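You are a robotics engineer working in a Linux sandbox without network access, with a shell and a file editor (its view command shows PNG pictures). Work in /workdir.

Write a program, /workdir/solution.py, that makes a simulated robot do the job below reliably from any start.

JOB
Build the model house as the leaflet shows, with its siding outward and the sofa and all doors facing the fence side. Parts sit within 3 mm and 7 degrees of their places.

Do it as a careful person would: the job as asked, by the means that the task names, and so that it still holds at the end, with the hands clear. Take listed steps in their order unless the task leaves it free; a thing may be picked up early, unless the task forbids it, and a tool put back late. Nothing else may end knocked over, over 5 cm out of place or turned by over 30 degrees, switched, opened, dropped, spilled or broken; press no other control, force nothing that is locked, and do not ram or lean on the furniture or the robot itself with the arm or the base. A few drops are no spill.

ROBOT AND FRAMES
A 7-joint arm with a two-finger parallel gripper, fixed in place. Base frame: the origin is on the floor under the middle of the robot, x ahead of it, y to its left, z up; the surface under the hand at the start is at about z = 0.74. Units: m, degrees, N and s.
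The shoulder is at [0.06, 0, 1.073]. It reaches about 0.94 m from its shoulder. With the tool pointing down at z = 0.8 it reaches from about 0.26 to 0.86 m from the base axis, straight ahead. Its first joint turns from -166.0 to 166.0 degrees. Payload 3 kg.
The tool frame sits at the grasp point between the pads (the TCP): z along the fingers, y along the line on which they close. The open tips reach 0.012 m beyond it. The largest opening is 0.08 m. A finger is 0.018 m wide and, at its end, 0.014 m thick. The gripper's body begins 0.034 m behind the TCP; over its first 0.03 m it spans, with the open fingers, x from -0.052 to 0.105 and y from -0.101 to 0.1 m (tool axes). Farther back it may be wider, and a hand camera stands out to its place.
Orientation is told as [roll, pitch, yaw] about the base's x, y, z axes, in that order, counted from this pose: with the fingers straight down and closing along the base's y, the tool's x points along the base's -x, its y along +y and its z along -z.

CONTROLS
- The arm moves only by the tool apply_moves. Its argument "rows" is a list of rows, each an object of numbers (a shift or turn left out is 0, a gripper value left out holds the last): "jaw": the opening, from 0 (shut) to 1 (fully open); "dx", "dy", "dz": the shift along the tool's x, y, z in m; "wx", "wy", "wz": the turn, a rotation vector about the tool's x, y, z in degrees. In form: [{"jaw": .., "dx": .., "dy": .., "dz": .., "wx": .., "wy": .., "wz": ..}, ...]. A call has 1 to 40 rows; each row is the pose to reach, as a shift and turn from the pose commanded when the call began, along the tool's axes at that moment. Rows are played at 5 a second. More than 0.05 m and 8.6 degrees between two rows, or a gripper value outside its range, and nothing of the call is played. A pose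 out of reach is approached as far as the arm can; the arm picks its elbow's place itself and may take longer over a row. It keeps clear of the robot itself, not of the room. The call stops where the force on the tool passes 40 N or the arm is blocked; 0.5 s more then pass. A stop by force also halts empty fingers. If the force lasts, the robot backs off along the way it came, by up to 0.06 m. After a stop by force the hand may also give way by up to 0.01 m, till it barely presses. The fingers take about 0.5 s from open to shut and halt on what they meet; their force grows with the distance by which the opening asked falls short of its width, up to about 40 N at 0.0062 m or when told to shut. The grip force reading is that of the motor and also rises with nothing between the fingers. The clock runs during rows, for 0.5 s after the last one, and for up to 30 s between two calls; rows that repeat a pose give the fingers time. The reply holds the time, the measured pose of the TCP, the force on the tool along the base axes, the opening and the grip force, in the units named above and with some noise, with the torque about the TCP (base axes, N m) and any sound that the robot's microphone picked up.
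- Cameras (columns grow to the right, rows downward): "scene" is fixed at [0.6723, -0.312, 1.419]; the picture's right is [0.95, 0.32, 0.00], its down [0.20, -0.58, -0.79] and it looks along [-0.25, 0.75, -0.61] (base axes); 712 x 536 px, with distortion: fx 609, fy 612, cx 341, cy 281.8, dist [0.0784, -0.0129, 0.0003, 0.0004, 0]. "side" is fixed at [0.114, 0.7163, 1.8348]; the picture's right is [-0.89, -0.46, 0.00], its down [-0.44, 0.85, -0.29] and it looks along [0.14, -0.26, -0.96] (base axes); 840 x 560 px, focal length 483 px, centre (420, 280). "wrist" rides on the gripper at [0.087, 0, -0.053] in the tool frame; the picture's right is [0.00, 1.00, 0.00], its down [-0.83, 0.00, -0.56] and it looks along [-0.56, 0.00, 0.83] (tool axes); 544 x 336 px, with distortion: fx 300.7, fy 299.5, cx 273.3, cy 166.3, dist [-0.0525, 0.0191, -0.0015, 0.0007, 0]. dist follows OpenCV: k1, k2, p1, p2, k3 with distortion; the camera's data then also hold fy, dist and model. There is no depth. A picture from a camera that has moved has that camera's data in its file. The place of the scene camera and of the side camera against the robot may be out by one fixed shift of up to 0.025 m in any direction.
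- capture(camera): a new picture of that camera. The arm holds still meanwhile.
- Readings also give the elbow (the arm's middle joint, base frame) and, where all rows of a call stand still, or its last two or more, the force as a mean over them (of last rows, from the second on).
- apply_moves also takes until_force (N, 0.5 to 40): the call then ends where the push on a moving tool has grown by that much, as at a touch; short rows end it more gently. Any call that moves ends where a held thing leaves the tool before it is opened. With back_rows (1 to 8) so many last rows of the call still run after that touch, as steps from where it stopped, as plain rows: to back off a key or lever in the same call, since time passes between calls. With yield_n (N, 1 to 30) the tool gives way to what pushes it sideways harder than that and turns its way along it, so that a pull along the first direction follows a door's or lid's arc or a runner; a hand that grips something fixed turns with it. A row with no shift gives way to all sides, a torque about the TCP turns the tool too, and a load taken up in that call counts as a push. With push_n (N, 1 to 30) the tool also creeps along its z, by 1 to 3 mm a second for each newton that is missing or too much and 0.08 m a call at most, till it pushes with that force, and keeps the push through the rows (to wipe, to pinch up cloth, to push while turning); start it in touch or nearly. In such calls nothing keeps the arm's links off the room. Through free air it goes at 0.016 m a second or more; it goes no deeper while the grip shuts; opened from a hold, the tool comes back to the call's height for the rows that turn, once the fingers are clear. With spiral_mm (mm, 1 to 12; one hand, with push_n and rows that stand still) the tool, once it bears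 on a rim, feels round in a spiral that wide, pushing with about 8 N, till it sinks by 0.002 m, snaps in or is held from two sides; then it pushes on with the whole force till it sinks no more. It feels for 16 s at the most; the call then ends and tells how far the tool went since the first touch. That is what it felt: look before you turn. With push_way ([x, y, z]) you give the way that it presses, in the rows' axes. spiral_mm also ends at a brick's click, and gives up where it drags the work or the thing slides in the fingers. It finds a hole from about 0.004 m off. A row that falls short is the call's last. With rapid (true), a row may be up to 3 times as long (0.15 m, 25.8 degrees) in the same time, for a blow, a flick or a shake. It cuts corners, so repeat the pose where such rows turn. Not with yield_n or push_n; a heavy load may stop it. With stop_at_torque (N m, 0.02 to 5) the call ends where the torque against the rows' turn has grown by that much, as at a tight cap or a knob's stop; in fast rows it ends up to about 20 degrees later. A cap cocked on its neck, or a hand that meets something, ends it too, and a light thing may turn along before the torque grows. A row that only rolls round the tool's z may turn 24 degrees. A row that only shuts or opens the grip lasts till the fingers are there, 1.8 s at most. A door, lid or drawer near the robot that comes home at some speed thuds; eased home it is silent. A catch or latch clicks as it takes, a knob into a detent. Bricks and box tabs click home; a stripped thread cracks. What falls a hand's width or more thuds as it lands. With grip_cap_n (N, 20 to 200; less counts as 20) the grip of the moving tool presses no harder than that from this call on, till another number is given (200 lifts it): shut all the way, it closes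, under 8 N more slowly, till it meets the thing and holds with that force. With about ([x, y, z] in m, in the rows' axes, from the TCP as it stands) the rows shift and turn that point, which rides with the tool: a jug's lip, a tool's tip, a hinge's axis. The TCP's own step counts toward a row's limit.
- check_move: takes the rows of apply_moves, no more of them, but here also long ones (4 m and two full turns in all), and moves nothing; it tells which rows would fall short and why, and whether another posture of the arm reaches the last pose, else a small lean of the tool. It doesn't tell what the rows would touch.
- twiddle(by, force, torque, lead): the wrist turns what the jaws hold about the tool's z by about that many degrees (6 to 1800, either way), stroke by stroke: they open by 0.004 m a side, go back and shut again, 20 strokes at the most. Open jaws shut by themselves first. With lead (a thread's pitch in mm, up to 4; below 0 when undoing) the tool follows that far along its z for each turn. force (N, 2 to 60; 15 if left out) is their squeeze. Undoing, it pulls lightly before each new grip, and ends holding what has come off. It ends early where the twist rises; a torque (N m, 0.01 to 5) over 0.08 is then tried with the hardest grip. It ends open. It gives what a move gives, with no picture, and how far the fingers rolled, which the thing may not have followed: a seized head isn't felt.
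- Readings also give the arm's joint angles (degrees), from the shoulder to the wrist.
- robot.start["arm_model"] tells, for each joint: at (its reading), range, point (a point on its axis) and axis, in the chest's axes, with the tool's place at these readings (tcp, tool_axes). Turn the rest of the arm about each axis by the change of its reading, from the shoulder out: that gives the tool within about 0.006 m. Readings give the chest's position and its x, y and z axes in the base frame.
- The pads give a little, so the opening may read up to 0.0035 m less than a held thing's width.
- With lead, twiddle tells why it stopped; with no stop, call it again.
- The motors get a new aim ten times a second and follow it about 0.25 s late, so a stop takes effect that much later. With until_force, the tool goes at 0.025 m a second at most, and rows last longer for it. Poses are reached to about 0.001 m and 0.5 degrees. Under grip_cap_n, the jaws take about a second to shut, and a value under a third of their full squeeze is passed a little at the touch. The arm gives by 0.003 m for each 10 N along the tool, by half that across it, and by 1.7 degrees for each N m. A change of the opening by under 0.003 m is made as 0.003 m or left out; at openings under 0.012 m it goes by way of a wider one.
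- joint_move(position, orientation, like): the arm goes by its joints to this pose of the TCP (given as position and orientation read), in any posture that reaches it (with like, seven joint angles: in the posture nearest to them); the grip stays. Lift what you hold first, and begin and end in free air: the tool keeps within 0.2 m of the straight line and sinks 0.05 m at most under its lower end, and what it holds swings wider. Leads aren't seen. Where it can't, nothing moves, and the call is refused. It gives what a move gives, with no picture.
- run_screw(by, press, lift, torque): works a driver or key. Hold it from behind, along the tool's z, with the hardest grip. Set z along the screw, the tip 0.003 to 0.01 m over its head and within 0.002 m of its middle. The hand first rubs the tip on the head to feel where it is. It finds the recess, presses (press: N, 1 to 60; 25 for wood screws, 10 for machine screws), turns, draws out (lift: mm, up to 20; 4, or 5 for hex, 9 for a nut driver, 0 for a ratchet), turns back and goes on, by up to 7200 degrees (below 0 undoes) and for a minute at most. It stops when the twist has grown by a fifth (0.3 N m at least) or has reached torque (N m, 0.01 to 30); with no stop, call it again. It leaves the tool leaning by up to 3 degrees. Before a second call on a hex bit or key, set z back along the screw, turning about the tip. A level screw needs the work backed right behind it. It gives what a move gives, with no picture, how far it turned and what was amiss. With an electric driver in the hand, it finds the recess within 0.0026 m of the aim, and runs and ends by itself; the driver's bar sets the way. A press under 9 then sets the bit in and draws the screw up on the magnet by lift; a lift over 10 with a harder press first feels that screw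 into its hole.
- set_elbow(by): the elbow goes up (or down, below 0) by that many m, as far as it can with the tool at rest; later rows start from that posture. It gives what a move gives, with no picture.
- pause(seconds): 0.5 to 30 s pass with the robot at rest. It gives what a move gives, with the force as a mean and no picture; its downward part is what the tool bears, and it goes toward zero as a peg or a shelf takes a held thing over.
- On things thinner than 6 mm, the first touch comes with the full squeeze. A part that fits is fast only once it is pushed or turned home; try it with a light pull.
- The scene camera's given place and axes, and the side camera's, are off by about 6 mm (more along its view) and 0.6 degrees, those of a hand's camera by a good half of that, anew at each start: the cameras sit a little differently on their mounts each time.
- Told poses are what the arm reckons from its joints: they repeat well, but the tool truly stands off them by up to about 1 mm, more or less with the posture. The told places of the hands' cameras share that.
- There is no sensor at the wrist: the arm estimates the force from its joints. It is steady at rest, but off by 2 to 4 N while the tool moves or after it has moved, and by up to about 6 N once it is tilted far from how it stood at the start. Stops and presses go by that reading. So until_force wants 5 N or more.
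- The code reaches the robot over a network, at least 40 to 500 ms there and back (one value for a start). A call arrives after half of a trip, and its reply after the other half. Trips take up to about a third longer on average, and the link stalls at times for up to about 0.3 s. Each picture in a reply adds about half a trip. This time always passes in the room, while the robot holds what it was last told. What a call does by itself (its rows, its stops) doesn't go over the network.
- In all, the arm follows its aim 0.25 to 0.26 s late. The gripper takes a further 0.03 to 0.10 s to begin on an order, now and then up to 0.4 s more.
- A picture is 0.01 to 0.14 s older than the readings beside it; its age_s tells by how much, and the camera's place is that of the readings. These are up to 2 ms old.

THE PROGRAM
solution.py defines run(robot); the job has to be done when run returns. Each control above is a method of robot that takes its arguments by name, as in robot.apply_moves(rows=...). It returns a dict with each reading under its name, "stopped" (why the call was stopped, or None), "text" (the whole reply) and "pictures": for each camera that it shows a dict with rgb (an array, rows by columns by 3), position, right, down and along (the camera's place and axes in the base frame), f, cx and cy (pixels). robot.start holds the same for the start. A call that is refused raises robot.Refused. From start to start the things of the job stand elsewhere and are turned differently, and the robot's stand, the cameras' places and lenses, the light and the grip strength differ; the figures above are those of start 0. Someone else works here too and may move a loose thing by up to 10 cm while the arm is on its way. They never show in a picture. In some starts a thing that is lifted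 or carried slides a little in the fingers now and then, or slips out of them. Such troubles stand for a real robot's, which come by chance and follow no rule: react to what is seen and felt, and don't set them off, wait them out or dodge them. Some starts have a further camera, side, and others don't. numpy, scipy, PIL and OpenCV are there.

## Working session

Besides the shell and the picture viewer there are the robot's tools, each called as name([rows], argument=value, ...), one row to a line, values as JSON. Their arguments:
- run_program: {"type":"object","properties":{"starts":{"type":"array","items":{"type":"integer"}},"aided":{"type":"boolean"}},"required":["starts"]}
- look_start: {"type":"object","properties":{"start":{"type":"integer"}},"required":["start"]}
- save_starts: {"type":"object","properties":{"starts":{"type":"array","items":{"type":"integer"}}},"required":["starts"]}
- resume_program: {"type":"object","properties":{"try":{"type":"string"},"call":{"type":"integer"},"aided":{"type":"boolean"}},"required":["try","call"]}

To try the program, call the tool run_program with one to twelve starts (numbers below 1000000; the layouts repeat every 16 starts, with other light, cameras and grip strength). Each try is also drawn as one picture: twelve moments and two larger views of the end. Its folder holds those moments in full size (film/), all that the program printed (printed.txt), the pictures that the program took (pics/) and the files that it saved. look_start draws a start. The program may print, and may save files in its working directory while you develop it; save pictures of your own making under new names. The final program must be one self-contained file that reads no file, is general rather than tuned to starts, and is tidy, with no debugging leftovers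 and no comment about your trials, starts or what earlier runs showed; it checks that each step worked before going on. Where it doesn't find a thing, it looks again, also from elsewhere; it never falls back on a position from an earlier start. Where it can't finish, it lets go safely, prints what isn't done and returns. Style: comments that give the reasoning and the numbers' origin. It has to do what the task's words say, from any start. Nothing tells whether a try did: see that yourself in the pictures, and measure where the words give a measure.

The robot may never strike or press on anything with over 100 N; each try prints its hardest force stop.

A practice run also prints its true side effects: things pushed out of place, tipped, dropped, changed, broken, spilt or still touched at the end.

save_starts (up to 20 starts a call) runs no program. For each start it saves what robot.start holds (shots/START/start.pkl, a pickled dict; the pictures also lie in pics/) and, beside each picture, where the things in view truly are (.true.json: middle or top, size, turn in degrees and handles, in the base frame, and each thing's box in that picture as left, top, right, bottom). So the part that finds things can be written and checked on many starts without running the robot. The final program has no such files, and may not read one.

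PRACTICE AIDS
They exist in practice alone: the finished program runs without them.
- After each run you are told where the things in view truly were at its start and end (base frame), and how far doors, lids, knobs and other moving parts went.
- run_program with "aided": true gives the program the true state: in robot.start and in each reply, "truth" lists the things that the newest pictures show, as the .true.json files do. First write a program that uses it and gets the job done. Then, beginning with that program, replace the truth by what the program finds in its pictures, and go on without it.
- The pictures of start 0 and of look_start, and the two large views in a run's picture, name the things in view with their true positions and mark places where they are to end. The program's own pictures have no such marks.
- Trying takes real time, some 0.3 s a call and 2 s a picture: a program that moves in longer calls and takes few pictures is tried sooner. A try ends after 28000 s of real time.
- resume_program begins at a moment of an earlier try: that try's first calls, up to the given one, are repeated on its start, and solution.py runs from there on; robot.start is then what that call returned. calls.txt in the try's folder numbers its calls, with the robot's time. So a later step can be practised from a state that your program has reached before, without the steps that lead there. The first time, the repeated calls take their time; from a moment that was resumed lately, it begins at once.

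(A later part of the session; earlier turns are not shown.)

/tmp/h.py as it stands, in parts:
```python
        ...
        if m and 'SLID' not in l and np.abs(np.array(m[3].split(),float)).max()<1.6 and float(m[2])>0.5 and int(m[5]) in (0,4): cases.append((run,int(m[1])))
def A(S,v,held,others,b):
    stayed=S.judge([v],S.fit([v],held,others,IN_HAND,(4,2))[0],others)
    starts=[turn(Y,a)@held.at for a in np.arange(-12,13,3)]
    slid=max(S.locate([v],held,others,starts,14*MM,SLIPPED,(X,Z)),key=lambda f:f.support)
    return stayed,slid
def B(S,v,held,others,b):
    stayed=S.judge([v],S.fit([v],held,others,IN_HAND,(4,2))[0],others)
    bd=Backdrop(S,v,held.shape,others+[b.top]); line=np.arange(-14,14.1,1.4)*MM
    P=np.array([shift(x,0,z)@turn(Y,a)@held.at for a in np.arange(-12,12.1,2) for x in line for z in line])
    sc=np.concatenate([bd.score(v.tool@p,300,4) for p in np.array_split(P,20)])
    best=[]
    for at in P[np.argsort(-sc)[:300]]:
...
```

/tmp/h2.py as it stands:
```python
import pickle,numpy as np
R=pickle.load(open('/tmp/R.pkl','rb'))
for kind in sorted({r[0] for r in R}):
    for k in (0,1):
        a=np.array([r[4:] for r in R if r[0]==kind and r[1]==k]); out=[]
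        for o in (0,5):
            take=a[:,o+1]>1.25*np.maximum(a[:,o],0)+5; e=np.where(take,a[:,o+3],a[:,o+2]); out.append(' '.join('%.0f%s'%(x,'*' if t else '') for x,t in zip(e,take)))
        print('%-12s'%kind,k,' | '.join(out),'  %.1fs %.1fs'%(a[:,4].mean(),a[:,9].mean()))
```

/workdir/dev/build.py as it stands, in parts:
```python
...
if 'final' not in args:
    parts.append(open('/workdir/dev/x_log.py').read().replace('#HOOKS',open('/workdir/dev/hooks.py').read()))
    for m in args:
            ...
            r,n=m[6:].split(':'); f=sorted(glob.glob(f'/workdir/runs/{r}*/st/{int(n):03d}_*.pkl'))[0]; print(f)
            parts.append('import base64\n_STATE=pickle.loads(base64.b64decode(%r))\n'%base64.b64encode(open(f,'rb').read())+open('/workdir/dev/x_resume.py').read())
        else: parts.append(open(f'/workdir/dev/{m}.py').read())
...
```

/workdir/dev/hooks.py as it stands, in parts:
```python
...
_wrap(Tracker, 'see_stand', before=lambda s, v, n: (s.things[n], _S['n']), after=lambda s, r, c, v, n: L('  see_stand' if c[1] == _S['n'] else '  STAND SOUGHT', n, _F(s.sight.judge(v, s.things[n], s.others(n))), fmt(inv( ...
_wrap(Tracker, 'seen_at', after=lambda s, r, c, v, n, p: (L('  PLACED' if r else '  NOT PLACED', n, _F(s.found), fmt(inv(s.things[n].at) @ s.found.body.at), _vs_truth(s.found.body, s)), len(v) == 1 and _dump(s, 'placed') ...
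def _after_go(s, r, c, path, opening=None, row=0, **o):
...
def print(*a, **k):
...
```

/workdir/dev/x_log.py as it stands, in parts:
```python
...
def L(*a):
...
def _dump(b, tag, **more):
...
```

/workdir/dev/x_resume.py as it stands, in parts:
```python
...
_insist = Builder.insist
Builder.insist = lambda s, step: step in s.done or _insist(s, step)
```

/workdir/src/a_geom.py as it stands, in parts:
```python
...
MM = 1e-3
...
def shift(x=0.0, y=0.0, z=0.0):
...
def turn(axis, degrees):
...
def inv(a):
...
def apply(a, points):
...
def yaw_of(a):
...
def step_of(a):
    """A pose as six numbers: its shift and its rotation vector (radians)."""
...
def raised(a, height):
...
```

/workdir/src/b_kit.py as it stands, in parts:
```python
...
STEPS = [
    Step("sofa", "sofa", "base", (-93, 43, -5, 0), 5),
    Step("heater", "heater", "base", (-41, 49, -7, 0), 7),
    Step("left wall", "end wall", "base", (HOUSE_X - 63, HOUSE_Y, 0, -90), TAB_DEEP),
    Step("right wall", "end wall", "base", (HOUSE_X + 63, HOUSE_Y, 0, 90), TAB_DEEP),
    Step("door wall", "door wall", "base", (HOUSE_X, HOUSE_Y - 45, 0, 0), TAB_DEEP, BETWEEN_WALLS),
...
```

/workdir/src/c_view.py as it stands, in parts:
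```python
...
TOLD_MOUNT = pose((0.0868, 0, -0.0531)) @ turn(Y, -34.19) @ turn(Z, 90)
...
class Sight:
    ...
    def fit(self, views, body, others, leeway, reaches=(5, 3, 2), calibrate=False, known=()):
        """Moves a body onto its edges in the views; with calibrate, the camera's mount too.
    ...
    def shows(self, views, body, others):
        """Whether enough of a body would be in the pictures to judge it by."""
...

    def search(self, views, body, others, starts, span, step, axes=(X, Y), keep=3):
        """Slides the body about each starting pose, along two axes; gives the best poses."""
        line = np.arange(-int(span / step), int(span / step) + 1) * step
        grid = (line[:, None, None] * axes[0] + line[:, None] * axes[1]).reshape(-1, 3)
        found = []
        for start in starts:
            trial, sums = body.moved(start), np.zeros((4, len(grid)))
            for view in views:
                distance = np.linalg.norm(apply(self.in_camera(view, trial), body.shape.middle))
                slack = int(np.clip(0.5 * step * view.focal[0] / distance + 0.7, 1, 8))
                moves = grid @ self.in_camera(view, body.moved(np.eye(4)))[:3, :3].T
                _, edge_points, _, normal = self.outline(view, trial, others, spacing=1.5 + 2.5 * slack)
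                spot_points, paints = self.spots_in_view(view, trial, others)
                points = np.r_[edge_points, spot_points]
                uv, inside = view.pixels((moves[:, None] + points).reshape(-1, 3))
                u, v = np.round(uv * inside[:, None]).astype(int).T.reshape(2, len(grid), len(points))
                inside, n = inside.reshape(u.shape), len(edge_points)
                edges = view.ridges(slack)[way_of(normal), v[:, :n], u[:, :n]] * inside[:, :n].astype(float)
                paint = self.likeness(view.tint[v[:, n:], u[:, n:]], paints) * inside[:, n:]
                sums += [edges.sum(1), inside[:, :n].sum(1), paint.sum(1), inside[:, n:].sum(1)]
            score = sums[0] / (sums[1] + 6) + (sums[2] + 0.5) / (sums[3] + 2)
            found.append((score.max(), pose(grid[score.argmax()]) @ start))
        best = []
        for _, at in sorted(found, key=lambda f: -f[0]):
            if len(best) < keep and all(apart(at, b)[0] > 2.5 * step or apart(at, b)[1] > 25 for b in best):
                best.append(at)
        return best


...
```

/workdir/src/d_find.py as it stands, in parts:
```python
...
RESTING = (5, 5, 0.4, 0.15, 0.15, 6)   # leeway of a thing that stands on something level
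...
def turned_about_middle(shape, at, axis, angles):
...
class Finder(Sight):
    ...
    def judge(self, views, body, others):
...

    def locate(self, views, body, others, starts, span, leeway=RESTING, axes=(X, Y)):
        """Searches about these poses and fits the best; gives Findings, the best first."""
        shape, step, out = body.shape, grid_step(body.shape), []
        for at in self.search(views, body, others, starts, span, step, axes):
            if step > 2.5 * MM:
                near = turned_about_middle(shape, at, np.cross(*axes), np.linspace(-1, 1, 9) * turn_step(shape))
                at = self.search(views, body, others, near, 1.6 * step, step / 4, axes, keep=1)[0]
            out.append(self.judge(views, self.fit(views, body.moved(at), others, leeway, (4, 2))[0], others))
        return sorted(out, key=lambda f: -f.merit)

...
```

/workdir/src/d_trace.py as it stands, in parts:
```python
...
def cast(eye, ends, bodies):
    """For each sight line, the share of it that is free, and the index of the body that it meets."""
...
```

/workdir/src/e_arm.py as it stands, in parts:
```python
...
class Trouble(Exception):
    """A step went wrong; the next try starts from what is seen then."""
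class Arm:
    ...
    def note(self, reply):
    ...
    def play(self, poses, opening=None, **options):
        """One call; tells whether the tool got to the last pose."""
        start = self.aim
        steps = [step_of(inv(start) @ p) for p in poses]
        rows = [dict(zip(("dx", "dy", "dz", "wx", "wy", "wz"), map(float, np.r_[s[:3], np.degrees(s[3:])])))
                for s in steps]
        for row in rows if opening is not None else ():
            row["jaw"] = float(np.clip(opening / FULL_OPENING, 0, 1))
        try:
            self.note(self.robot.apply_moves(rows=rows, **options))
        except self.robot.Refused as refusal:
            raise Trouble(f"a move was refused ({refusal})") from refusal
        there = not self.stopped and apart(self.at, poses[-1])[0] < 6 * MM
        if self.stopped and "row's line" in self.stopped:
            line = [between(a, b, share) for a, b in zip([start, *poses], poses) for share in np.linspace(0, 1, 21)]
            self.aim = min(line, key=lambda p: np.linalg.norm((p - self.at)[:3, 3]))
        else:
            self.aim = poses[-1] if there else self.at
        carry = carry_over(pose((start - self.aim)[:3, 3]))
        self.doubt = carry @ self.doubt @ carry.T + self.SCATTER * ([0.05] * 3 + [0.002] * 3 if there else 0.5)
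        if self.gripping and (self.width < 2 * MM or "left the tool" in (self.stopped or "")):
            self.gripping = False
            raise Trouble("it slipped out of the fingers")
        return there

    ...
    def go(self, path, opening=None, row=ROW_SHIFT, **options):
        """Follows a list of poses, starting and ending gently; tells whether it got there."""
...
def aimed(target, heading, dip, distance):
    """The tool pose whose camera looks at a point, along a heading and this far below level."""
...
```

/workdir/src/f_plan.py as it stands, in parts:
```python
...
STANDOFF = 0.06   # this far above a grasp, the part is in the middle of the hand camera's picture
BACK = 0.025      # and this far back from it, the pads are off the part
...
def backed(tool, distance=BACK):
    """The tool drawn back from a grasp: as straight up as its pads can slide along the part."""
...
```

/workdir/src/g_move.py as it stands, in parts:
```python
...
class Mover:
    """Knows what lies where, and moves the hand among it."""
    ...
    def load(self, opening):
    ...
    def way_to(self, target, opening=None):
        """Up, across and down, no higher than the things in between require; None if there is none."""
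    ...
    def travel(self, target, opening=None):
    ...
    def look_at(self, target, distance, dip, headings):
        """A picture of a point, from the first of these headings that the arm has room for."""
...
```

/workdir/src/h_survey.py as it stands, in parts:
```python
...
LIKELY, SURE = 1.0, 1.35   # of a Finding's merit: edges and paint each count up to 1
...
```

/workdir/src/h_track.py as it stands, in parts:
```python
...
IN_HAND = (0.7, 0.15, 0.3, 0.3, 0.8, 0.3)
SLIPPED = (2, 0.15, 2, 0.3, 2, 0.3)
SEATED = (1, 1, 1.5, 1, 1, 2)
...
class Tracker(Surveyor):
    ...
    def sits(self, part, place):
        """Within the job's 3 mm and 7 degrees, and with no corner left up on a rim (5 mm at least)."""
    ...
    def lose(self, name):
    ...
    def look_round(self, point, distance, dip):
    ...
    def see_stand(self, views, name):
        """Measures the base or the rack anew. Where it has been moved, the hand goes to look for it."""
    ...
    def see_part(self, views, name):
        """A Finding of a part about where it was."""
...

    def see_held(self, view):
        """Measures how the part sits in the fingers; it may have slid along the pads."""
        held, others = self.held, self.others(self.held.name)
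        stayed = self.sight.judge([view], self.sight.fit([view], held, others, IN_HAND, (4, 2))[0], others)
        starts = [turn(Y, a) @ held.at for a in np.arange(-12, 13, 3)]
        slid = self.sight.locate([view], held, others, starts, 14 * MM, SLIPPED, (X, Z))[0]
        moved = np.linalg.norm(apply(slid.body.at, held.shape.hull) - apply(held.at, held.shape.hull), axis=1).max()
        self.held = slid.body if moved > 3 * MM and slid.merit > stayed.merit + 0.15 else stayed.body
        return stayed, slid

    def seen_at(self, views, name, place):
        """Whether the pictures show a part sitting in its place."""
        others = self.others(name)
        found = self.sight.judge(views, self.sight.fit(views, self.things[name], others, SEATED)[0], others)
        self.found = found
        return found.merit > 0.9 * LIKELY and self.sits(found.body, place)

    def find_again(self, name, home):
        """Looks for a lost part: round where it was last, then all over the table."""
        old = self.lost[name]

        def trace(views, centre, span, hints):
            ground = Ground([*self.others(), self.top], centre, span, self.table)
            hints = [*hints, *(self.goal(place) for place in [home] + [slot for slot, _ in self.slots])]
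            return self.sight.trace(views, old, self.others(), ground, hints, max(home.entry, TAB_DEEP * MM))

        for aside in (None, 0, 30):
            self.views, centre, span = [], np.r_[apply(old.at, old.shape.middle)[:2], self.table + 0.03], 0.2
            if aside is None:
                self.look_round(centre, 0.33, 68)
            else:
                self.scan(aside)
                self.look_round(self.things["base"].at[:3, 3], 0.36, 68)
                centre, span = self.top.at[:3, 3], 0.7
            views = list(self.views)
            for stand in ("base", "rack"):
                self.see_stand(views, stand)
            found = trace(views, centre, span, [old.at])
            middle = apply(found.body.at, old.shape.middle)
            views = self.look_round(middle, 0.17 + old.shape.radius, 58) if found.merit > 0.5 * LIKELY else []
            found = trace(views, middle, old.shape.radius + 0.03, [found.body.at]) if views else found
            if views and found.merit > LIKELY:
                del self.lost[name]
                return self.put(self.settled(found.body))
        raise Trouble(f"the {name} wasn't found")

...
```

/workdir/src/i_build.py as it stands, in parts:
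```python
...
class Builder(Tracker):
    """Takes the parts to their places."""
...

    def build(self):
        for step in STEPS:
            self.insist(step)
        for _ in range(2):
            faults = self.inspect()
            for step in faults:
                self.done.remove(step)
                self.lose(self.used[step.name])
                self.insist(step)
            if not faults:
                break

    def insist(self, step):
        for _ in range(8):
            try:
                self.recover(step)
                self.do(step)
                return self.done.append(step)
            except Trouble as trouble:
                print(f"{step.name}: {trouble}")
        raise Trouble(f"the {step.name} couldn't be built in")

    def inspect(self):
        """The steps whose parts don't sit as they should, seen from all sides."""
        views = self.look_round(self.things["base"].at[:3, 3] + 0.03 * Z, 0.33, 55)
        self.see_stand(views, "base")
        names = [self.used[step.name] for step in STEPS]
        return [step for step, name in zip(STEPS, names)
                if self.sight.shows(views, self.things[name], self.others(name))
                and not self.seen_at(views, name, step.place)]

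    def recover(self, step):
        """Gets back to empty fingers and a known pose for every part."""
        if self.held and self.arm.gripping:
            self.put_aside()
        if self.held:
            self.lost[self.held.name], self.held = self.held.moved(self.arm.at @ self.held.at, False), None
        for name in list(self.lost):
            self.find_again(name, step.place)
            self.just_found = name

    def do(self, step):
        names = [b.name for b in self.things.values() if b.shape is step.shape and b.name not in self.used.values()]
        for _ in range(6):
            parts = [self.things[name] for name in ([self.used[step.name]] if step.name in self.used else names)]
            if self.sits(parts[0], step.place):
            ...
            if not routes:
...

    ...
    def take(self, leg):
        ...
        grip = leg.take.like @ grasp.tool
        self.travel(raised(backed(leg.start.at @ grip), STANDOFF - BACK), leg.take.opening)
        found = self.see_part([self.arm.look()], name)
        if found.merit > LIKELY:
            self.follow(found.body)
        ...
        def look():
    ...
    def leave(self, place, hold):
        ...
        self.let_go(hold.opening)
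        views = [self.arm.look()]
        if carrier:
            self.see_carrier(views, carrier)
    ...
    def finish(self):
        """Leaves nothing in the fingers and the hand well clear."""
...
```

View /tmp/a.png

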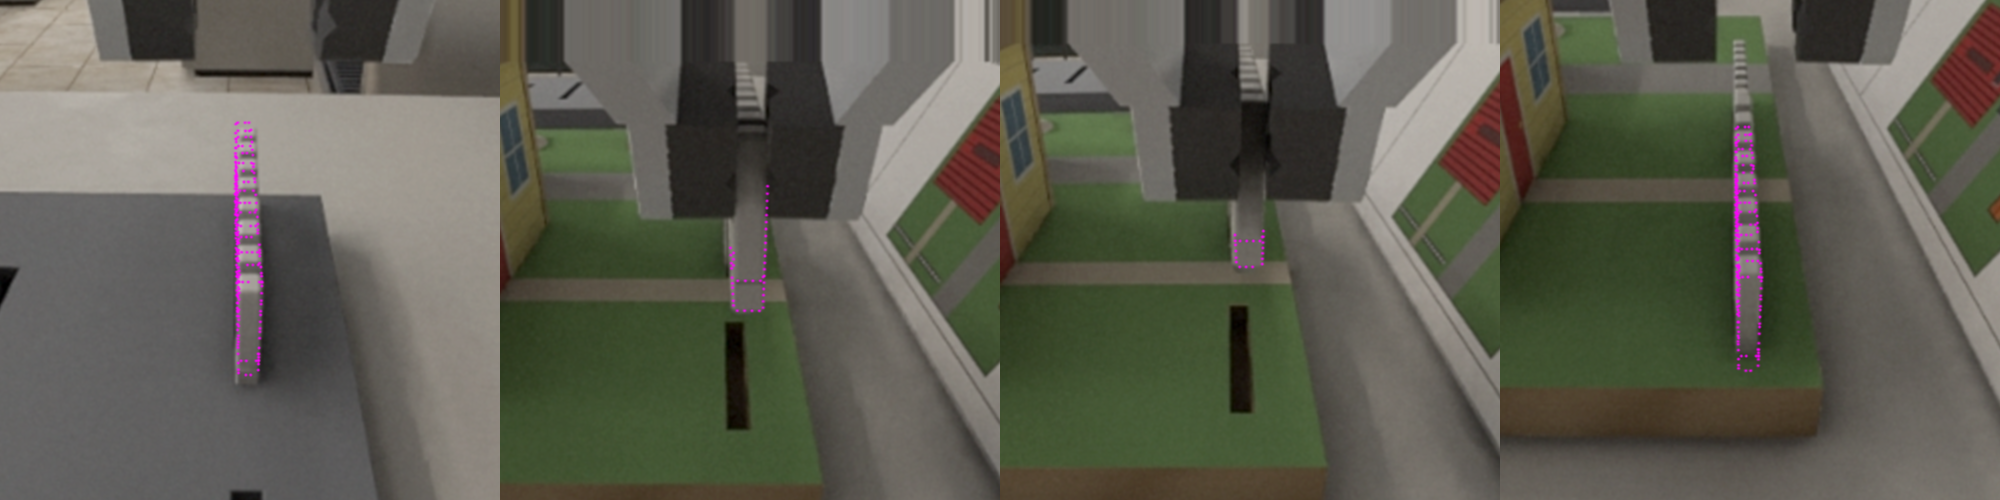

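```bash
cd /workdir && PYTHONPATH=. python - <<'E'
from dev.ed import *
sub('src/d_find.py','''leeway=RESTING, axes=(X, Y)):''','''leeway=RESTING, axes=(X, Y), keep=3):''')
sub('src/d_find.py','''        for at in self.search(views, body, others, starts, span, step, axes):''','''        for at in self.search(views, body, others, starts, span, step, axes, keep):''')
sub('src/c_view.py','span, step, axes=(X, Y), keep=3):','span, step, axes, keep):')
s=open('/tmp/h.py').read()
i=s.index('def A(');j=s.index('rng=')
s=s[:i]+'''def A(S,v,held,others,b):
    stayed=S.judge([v],S.fit([v],held,others,IN_HAND,(4,2))[0],others)
    starts=[turn(Y,a)@held.at for a in np.arange(-12,13,3)]
    slid=max(S.locate([v],held,others,starts,12*MM,SLIPPED,(X,Z),keep=8),key=lambda f:f.support)
    return stayed,slid
def B(S,v,held,others,b):
    stayed=S.judge([v],S.fit([v],held,others,IN_HAND,(4,2))[0],others)
    F=[S.locate([v],held,others,[shift(x*MM,0,z*MM)@turn(Y,a)@held.at for a in range(-9,10,3)],4*MM,SLIPPED,(X,Z),keep=1)[0] for x in (-7,0,7) for z in (-7,0,7)]
    cost=lambda f:np.linalg.norm(apply(f.body.at,held.shape.hull)-apply(held.at,held.shape.hull),axis=1).max()/MM
    return stayed,max(F,key=lambda f:f.support*(1-cost(f)/100))
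'''+s[j:]
open('/tmp/h.py','w').write(s)
E
time python /tmp/h.py && python /tmp/h2.py
```

```text
attic floor  0 0 0 0 0 0 0 | 0 0 0 0 0 0   0.5s 1.5s
attic floor  1 8* 0* 0* 0* 0* 0* | 0* 0* 0* 0* 0* 0*   0.2s 1.6s
chimney      0 0 | 0   0.3s 0.6s
chimney      1 1* | 1*   0.1s 0.5s
doghouse     0 0 0 0 0 0 0 | 0 1* 0 0 0 0   0.3s 0.5s
doghouse     1 0* 18* 2* 18* 1* 18* | 2* 2* 1* 1* 1* 1*   0.1s 0.5s
door wall    0 0 0 0 0 0 0 | 0 0 0 0 0 0   0.5s 1.3s
door wall    1 2* 3* 8* 6 7 2* | 0* 2* 8* 0* 4* 5*   0.2s 1.2s
end wall     0 0 0 0 0 0 0 | 0 0 0 0 0 0   0.8s 1.0s
end wall     1 2* 1 1* 7 2 1* | 0* 1 1* 1* 2 2*   0.2s 0.9s
fence        0 0 0 0 0 0 0 0 1 0 0 0 0 | 0 0 0 0 0 0 0 1 0 0 0 0   0.7s 1.5s
fence        1 1* 0* 1* 4 1 1* 6 2* 2* 9 12 0* | 1* 0* 0* 1* 1 1* 4* 1* 2* 9 12 0*   0.4s 1.6s
garage       0 0 0 0 0 0 0 | 0 0 0 0 0 0   0.7s 1.5s
garage       1 0 1* 1* 0* 0* 0* | 0 1* 0* 1* 0* 0*   0.5s 1.6s
garage roof  0 0 0 0 0 0 0 | 0 0 0 0 0 0   0.4s 1.5s
garage roof  1 2* 2* 1* 4* 1* 0* | 2* 0* 1* 0* 2* 0*   0.2s 1.3s
heater       0 0 0 0 0 0 0 | 0 0 0 0 0 0   0.3s 0.6s
heater       1 2* 16* 4* 6 6 0* | 3* 4* 2* 6 6 1*   0.1s 0.6s
house roof   0 0 0 | 0 0   0.7s 1.9s
house roof   1 2* 1* | 2* 1*   0.4s 1.7s
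pool         0 0 0 0 0 0 0 | 0 0 0 0 0 0   0.3s 0.7s
pool         1 0* 0* 0* 0* 0* 0* | 0* 0* 0* 0* 0* 0*   0.3s 0.8s
sofa         0 0 0 0 0 0 0 | 0 0 0 3* 3* 0   0.3s 0.7s
sofa         1 0* 1* 6 1* 3* 1 | 1* 0* 6 1* 3* 1   0.2s 0.8s
window wall  0 0 0 0 0 0 0 | 0 0 0 0 0 0   0.6s 1.1s
window wall  1 13* 7 2* 2* 5* 1* | 0* 7 4* 2* 3* 1*   0.2s 1.2s
real	3m48.753s
user	3m47.283s
sys	0m1.377s
```

```bash
cd /workdir && python - <<'E'
import pickle,numpy as np
R=pickle.load(open('/tmp/R.pkl','rb'))
print('no slide:',[(r[0],round(r[9]),round(r[10]),round(r[12],1)) for r in R if r[1]==0 and r[10]>1.12*r[9]])
print('slide:',[(r[0],round(r[9]),round(r[10]),round(r[11],1),round(r[12],1)) for r in R if r[1]==1 and r[11]>1.5 and r[10]<2*max(r[9],0)+8])
E
```

```text
no slide: [('doghouse', 28, 43, np.float64(1.4)), ('sofa', 51, 69, np.float64(2.1)), ('heater', 17, 19, np.float64(2.7)), ('end wall', 79, 89, np.float64(0.8)), ('doghouse', 42, 51, np.float64(1.9)), ('heater', 39, 45, np.float64(3.3)), ('sofa', 82, 103, np.float64(2.5)), ('sofa', 81, 118, np.float64(3.2)), ('sofa', 68, 95, np.float64(3.2)), ('heater', 16, 21, np.float64(3.4)), ('doghouse', 45, 51, np.float64(1.7)), ('sofa', 73, 86, np.float64(1.6)), ('house roof', 106, 133, np.float64(1.7))]
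slide: [('end wall', 61, 103, np.float64(7.3), np.float64(0.3)), ('door wall', 61, 100, np.float64(8.2), np.float64(0.2)), ('end wall', 63, 97, np.float64(5.2), np.float64(1.0)), ('end wall', 52, 70, np.float64(6.6), np.float64(0.6)), ('window wall', 61, 81, np.float64(7.2), np.float64(3.7)), ('heater', 23, 35, np.float64(3.8), np.float64(1.8)), ('end wall', 63, 73, np.float64(2.5), np.float64(2.0)), ('sofa', 44, 55, np.float64(5.5), np.float64(1.9)), ('heater', 18, 21, np.float64(5.9), np.float64(3.6)), ('end wall', 74, 104, np.float64(5.4), np.float64(1.7)), ('door wall', 50, 70, np.float64(12.3), np.float64(8.1)), ('pool', 44, 81, np.float64(9.5), np.float64(0.1)), ('fence', 45, 67, np.float64(5.9), np.float64(0.4)), ('heater', 14, 17, np.float64(6.4), np.float64(10.1)), ('door wall', 59, 86, np.float64(5.7), np.float64(0.1)), ('window wall', 51, 84, np.float64(9.4), np.float64(2.0)), ('fence', 29, 44, np.float64(12.2), np.float64(0.3)), ('door wall', 62, 95, np.float64(7.0), np.float64(3.8)), ('window wall', 47, 82, np.float64(7.6), np.float64(3.5)), ('pool', 46, 73, np.float64(9.2), np.float64(0.2)), ('fence', 62, 86, np.float64(4.3), np.float64(0.8)), ('fence', 45, 66, np.float64(6.2), np.float64(4.0)), ('fence', 65, 92, np.float64(9.1), np.float64(1.9)), ('fence', 73, 88, np.float64(8.5), np.float64(1.1)), ('fence', 93, 104, np.float64(11.9), np.float64(0.1)), ('fence', 63, 100, np.float64(13.8), np.float64(0.2))]
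```

```bash
cd /workdir && PYTHONPATH=. python - <<'E'
from dev.ed import *
sub('src/d_find.py','''leeway=RESTING, axes=(X, Y), keep=3):''','''leeway=RESTING, axes=(X, Y), keep=3):''')
cut('src/h_track.py','    def see_held(self','    def find_again','''    def see_held(self, view):
        """Measures how the part sits in the fingers; it may have slid along the pads."""
        held, others = self.held, self.others(self.held.name)

        def way(found):
            return np.linalg.norm(apply(found.body.at, held.shape.hull) - apply(held.at, held.shape.hull), axis=1).max()

        stayed = self.sight.judge([view], self.sight.fit([view], held, others, IN_HAND, (4, 2))[0], others)
        tiles = [[shift(x * MM, 0, z * MM) @ turn(Y, a) @ held.at for a in range(-9, 10, 3)]
                 for x, z in itertools.product((-7, 0, 7), repeat=2)]
        slid = max((self.sight.locate([view], held, others, starts, 4 * MM, SLIPPED, (X, Z), 1)[0] for starts in tiles),
                   key=lambda found: found.support * (1 - 10 * way(found)))
        # Rounded edges fit a little better 2 or 3 mm off, so a short slide has to be plain.
        lead = 1.25 if way(slid) > 3.5 * MM else 1.6
        self.held = (slid if slid.support > lead * max(stayed.support, 0) + 5 else stayed).body
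        return stayed, slid

    def side_view(self, name, tool):
        """A picture across the hand camera's view at a grasp, where thin parts stand edge on."""
        part = self.things[name]
        middle, distance = apply(part.at, part.shape.middle), 0.17 + part.shape.radius

        def hidden(heading):
            eye = (aimed(middle, heading, 52, distance) @ TOLD_MOUNT)[:3, 3]
            return cast(eye, middle[None], self.others(name))[0][0] < 0.95

        view = self.look_at(middle, distance, 52, sorted(yaw_of(tool) + np.array([90, -90, 50, -50]), key=hidden))
        return [view] if view else []

    def seen_at(self, views, name, place):
        """Whether the pictures show a part in its place, rather than partly or wholly up on the rim."""
        part, starts = self.things[name], []
        for axis, long in zip(part.at[:3, :2].T, (part.shape.high - part.shape.low)[1::-1]):
            tilt = min(10, np.degrees(place.entry / long))
            starts += turned_about_middle(part.shape, raised(part.at, place.entry / 2), axis, (-tilt, tilt))
        found = max((self.sight.locate(views, part, self.others(name), [start], 5 * MM, SEATED, keep=1)[0]
                     for start in [part.at, raised(part.at, place.entry), *starts]), key=lambda f: f.support)
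        self.found = found
        return found.merit > 0.9 * LIKELY and self.sits(found.body, place)

''')
sub('src/i_build.py','''        self.travel(raised(backed(leg.start.at @ grip), STANDOFF - BACK), leg.take.opening)
        found = self.see_part([self.arm.look()], name)
''','''        views = self.side_view(name, leg.start.at @ grip)
        self.travel(raised(backed(leg.start.at @ grip), STANDOFF - BACK), leg.take.opening)
        found = self.see_part(views + [self.arm.look()], name)
''')
sub('src/i_build.py','''        views = [self.arm.look()]
        if carrier:''','''        views = [self.arm.look()] + self.side_view(name, self.arm.aim)
        if carrier:''')
cut('src/i_build.py','    def build(self)','    def recover','''    def build(self):
        for step in STEPS:
            # A mishap may have knocked other parts, and after the garage the house is closed.
            if self.insist(step) > 1 or step.name in ("garage", STEPS[-1].name):
                self.mend()

    def insist(self, step):
        """Does a step; tells how many tries that took."""
        for tries in range(1, 9):
            try:
                self.recover(step)
                self.do(step)
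                self.done.append(step)
                return tries
            except Trouble as trouble:
                print(f"{step.name}: {trouble}")
        raise Trouble(f"the {step.name} couldn't be built in")

    def mend(self):
        """Looks at the work from all sides, and does those steps again whose parts don't sit."""
        views = self.look_round(self.things["base"].at[:3, 3] + 0.03 * Z, 0.33, 58)
        self.see_stand(views, "base")
        for step in [step for step in STEPS if step in self.done]:
            name = self.used[step.name]
            if self.sight.shows(views, self.things[name], self.others(name)) and not self.seen_at(views, name, step.place):
                self.done.remove(step)
                self.lose(name)
                self.insist(step)

''')
sub('src/i_build.py','''        for _ in range(8):
            if not hold or''','''        for _ in range(6):
            if not hold or''')
sub('dev/hooks.py',"len(v) == 1 and","len(v) <= 2 and")
sub('dev/x_resume.py',"step in s.done or","1 if step in s.done else")
E
cat > dev/x_drop.py <<'E'
# dev experiment: lets each part go once, somewhere on its carry, to exercise the recovery
_dice = np.random.default_rng(int(abs(hash(float(time.time()))) % 1e6)); _dropped = set()
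_travel = Mover.travel
def _dropping_travel(s, target, opening=None):
    if not s.held or s.held.name in _dropped or not _DROP(s.held.name): return _travel(s, target, opening)
    _dropped.add(s.held.name); path = s.way_to(target)
    if not path: return _travel(s, target, opening)
    play = s.arm.play; share = _dice.uniform(0, 1.1)
    def cut(poses, opening=None, **o):
        k = min(int(share * len(poses)), len(poses) - 1); start = s.arm.aim; poses = poses[:k + 2]
        rows = [dict(zip(("dx", "dy", "dz", "wx", "wy", "wz"), map(float, np.r_[q[:3], np.degrees(q[3:])]))) for q in (step_of(inv(start) @ p) for p in poses)]
        for r in rows[k:]: r['jaw'] = min(1.0, (s.arm.width + 0.012) / 0.08)
        s.arm.note(s.arm.robot.apply_moves(rows=rows)); s.arm.aim = poses[-1] if not s.arm.stopped else s.arm.at; s.arm.gripping = False
        L('TEST DROP', s.held.name, 'share %.2f' % share, np.round(apply(s.arm.at @ s.held.at, s.held.shape.middle), 3)); s.arm.play = play
        raise Trouble('it slipped out of the fingers')
    s.arm.play = cut; s.arm.go(path)
Mover.travel = _dropping_travel
_DROP = lambda name: True
_insist0 = Builder.insist
def _go_on(s, step):
    try: return _insist0(s, step)
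    except (Trouble, KeyError) as t:
        L('GAVE UP', step.name, t); _dump(s, 'gaveup')
        if s.held: s.finish(); s.held = None
        s.lost.clear(); return 1
Builder.insist = _go_on
E
sed -i 's/for tries in range(1, 9)/for tries in range(1, 9)/' src/i_build.py; python dev/build.py x_drop
```

```text
(no output)
```

run_program(starts=[8,11], aided=true)

```text
start 8: the program ran to its end; ended at 7068 s after 2310 calls; force stops 0; side effects: none; picture: runs/019_start8/film.png
truly, at the start (base frame, m): garden base middle [0.292, 0.506, 0.75], turned -45.0 degrees; end wall middle [0.006, 0.606, 0.789], turned -44.0 degrees; end wall middle [0.037, 0.639, 0.789], turned -44.0 degrees; window wall middle [0.068, 0.671, 0.785], turned -44.0 degrees; door wall middle [-0.025, 0.574, 0.785], turned -44.0 degrees; fence panel middle [0.082, 0.752, 0.768], turned -44.0 degrees; fence panel middle [0.147, 0.69, 0.768], turned -44.0 degrees; model sofa middle [-0.071, 0.526, 0.753], turned -111.0 degrees; model water heater middle [0.121, 0.399, 0.763], turned -135.0 degrees; attic floor middle [0.509, 0.352, 0.753], turned -40.0 degrees; house roof middle [0.431, 0.219, 0.768], turned -45.0 degrees; chimney middle [0.293, 0.166, 0.761], turned -56.0 degrees; model garage middle [0.673, 0.278, 0.762], turned 134.0 degrees; garage roof middle [0.626, 0.154, 0.748], turned 64.0 degrees; model pool middle [0.259, 0.275, 0.75], turned -70.0 degrees; model doghouse middle [0.772, 0.309, 0.755], turned -23.0 degrees
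truly, at the end (base frame, m): garden base middle [0.291, 0.505, 0.75], turned -45.0 degrees; end wall middle [0.219, 0.628, 0.791], turned -135.0 degrees; end wall middle [0.307, 0.538, 0.791], turned 45.0 degrees; window wall middle [0.295, 0.615, 0.787], turned 135.0 degrees; door wall middle [0.231, 0.552, 0.787], turned -45.0 degrees; fence panel middle [0.209, 0.463, 0.77], turned -45.0 degrees; fence panel middle [0.143, 0.53, 0.77], turned 135.0 degrees; model sofa middle [0.257, 0.601, 0.768], turned -45.0 degrees; model water heater middle [0.297, 0.568, 0.776], turned -16.0 degrees; attic floor middle [0.263, 0.583, 0.835], turned -45.0 degrees; house roof middle [0.263, 0.584, 0.858], turned -46.0 degrees; chimney middle [0.299, 0.546, 0.877], turned -136.0 degrees; model garage middle [0.351, 0.509, 0.777], turned -45.0 degrees; garage roof middle [0.391, 0.441, 0.768], turned -47.0 degrees; model pool middle [0.642, 0.144, 0.75], turned 2.0 degrees; model doghouse middle [0.346, 0.385, 0.77], turned -46.0 degrees
sofa: it slipped out of the fingers
heater: it slipped out of the fingers
heater: it doesn't seem to sit right
heater: it slipped out of the fingers
heater: it isn't where it was
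heater: it slipped out of the fingers
heater: it doesn't seem to sit right
left wall: it slipped out of the fingers
left wall: it doesn't seem to sit right
right wall: it slipped out of the fingers
door wall: it slipped out of the fingers
window wall: it slipped out of the fingers
garage: it slipped out of the fingers
attic floor: it slipped out of the fingers
window wall: the wall 4 wasn't found
window wall: the wall 4 wasn't found
window wall: the wall 4 wasn't found
window wall: the wall 4 wasn't found
window wall: the wall 4 wasn't found
window wall: the wall 4 wasn't found
window wall: the wall 4 wasn't found
window wall: the wall 4 wasn't found
garage roof: it slipped out of the fingers
garage roof: the garage roof wasn't found
garage roof: the garage roof wasn't found
garage roof: there is no way to take it to its place
garage roof: there is no way to take it to its place
garage roof: there is no way to take it to its place
garage roof: there is no way to take it to its place
garage roof: there is no way to take it to its place
house roof: it slipped out of the fingers
pool: it slipped out of the fingers
pool: it doesn't go in
pool: it slipped out of the fingers
pool: it doesn't go in
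pool: it slipped out of the fingers
pool: it doesn't go in
pool: it doesn't go in
pool: it doesn't go in
doghouse: it slipped out of the fingers
doghouse: it slipped out of the fingers
doghouse: it doesn't seem to sit right
chimney: it slipped out of the fingers
right fence: it slipped out of the fingers
right fence: it slipped out of the fingers
right fence: it slipped out of the fingers
right fence: it doesn't seem to sit right
left fence: it slipped out of the fingers
left fence: it slipped out of the fingers

start 11: the program ran to its end; ended at 5471 s after 1979 calls; force stops 0; side effects: none; picture: runs/019_start11/film.png
truly, at the start (base frame, m): garden base middle [0.559, 0.143, 0.75], turned -84.0 degrees; end wall middle [0.539, 0.456, 0.789], turned -75.0 degrees; end wall middle [0.583, 0.467, 0.789], turned -75.0 degrees; window wall middle [0.627, 0.479, 0.785], turned -75.0 degrees; door wall middle [0.496, 0.444, 0.785], turned -75.0 degrees; fence panel middle [0.681, 0.54, 0.768], turned -75.0 degrees; fence panel middle [0.704, 0.453, 0.768], turned -75.0 degrees; model sofa middle [0.39, 0.18, 0.753], turned -38.0 degrees; model water heater middle [0.384, 0.055, 0.763], turned 114.0 degrees; attic floor middle [0.714, -0.352, 0.753], turned 47.0 degrees; house roof middle [0.532, -0.172, 0.768], turned -100.0 degrees; chimney middle [0.736, -0.173, 0.761], turned -156.0 degrees; model garage middle [0.391, -0.247, 0.762], turned 74.0 degrees; garage roof middle [0.525, -0.361, 0.748], turned -94.0 degrees; model pool middle [0.416, -0.149, 0.75], turned 111.0 degrees; model doghouse middle [0.814, -0.142, 0.755], turned -100.0 degrees
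truly, at the end (base frame, m): garden base middle [0.559, 0.143, 0.75], turned -84.0 degrees; end wall middle [0.581, 0.284, 0.791], turned -175.0 degrees; end wall middle [0.593, 0.158, 0.791], turned 5.0 degrees; window wall middle [0.631, 0.225, 0.787], turned 95.0 degrees; door wall middle [0.542, 0.217, 0.787], turned -85.0 degrees; fence panel middle [0.46, 0.255, 0.77], turned 96.0 degrees; fence panel middle [0.469, 0.162, 0.77], turned -85.0 degrees; model sofa middle [0.593, 0.239, 0.768], turned -85.0 degrees; model water heater middle [0.63, 0.105, 0.764], turned -174.0 degrees; attic floor middle [0.587, 0.22, 0.835], turned 96.0 degrees; house roof middle [0.587, 0.22, 0.858], turned -84.0 degrees; chimney middle [0.698, 0.087, 0.748], turned 157.0 degrees; model garage middle [0.412, -0.344, 0.762], turned -45.0 degrees; garage roof middle [0.523, -0.359, 0.748], turned -92.0 degrees; model pool middle [0.622, 0.024, 0.765], turned 139.0 degrees; model doghouse middle [0.527, 0.015, 0.77], turned -84.0 degrees
sofa: it slipped out of the fingers
sofa: it doesn't seem to sit right
heater: it slipped out of the fingers
heater: there is no way to take it to its place
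heater: there is no way to take it to its place
heater: there is no way to take it to its place
heater: there is no way to take it to its place
heater: there is no way to take it to its place
heater: there is no way to take it to its place
heater: there is no way to take it to its place
left wall: it slipped out of the fingers
right wall: it slipped out of the fingers
right wall: it slipped out of the fingers
right wall: it doesn't seem to sit right
door wall: it slipped out of the fingers
door wall: the fingers met something
door wall: the fingers met something
window wall: it slipped out of the fingers
window wall: it slipped out of the fingers
garage: it slipped out of the fingers
garage: it doesn't go in
garage: it doesn't go in
garage: it doesn't go in
garage: it doesn't go in
garage: it doesn't go in
garage: it doesn't go in
garage: it doesn't go in
attic floor: it slipped out of the fingers
window wall: the wall 4 wasn't found
window wall: the wall 4 wasn't found
window wall: the wall 4 wasn't found
window wall: the wall 4 wasn't found
window wall: the wall 4 wasn't found
window wall: the wall 4 wasn't found
window wall: the wall 4 wasn't found
window wall: the wall 4 wasn't found
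garage roof: it slipped out of the fingers
garage roof: there is no way to take it to its place
garage roof: there is no way to take it to its place
garage roof: there is no way to take it to its place
garage roof: there is no way to take it to its place
garage roof: there is no way to take it to its place
garage roof: there is no way to take it to its place
garage roof: there is no way to take it to its place
house roof: it slipped out of the fingers
pool: it slipped out of the fingers
doghouse: it slipped out of the fingers
doghouse: it doesn't seem to sit right
chimney: it slipped out of the fingers
chimney: there is no way to take it to its place
chimney: there is no way to take it to its place
chimney: there is no way to take it to its place
chimney: there is no way to take it to its place
chimney: there is no way to take it to its place
chimney: there is no way to take it to its place
chimney: there is no way to take it to its place
right fence: it slipped out of the fingers
right fence: it doesn't seem to sit right
left fence: it slipped out of the fingers
```

```bash
cd /workdir && ls && wc -l src/*.py
```

```text
bak
dev
lay.py
pics
runs
shots
solution.py
src
start0
   207 src/a_geom.py
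   312 src/b_kit.py
   282 src/c_view.py
   112 src/d_find.py
   216 src/d_trace.py
   208 src/e_arm.py
   274 src/f_plan.py
    79 src/g_move.py
   213 src/h_survey.py
   152 src/h_track.py
   237 src/i_build.py
  2292 total
```

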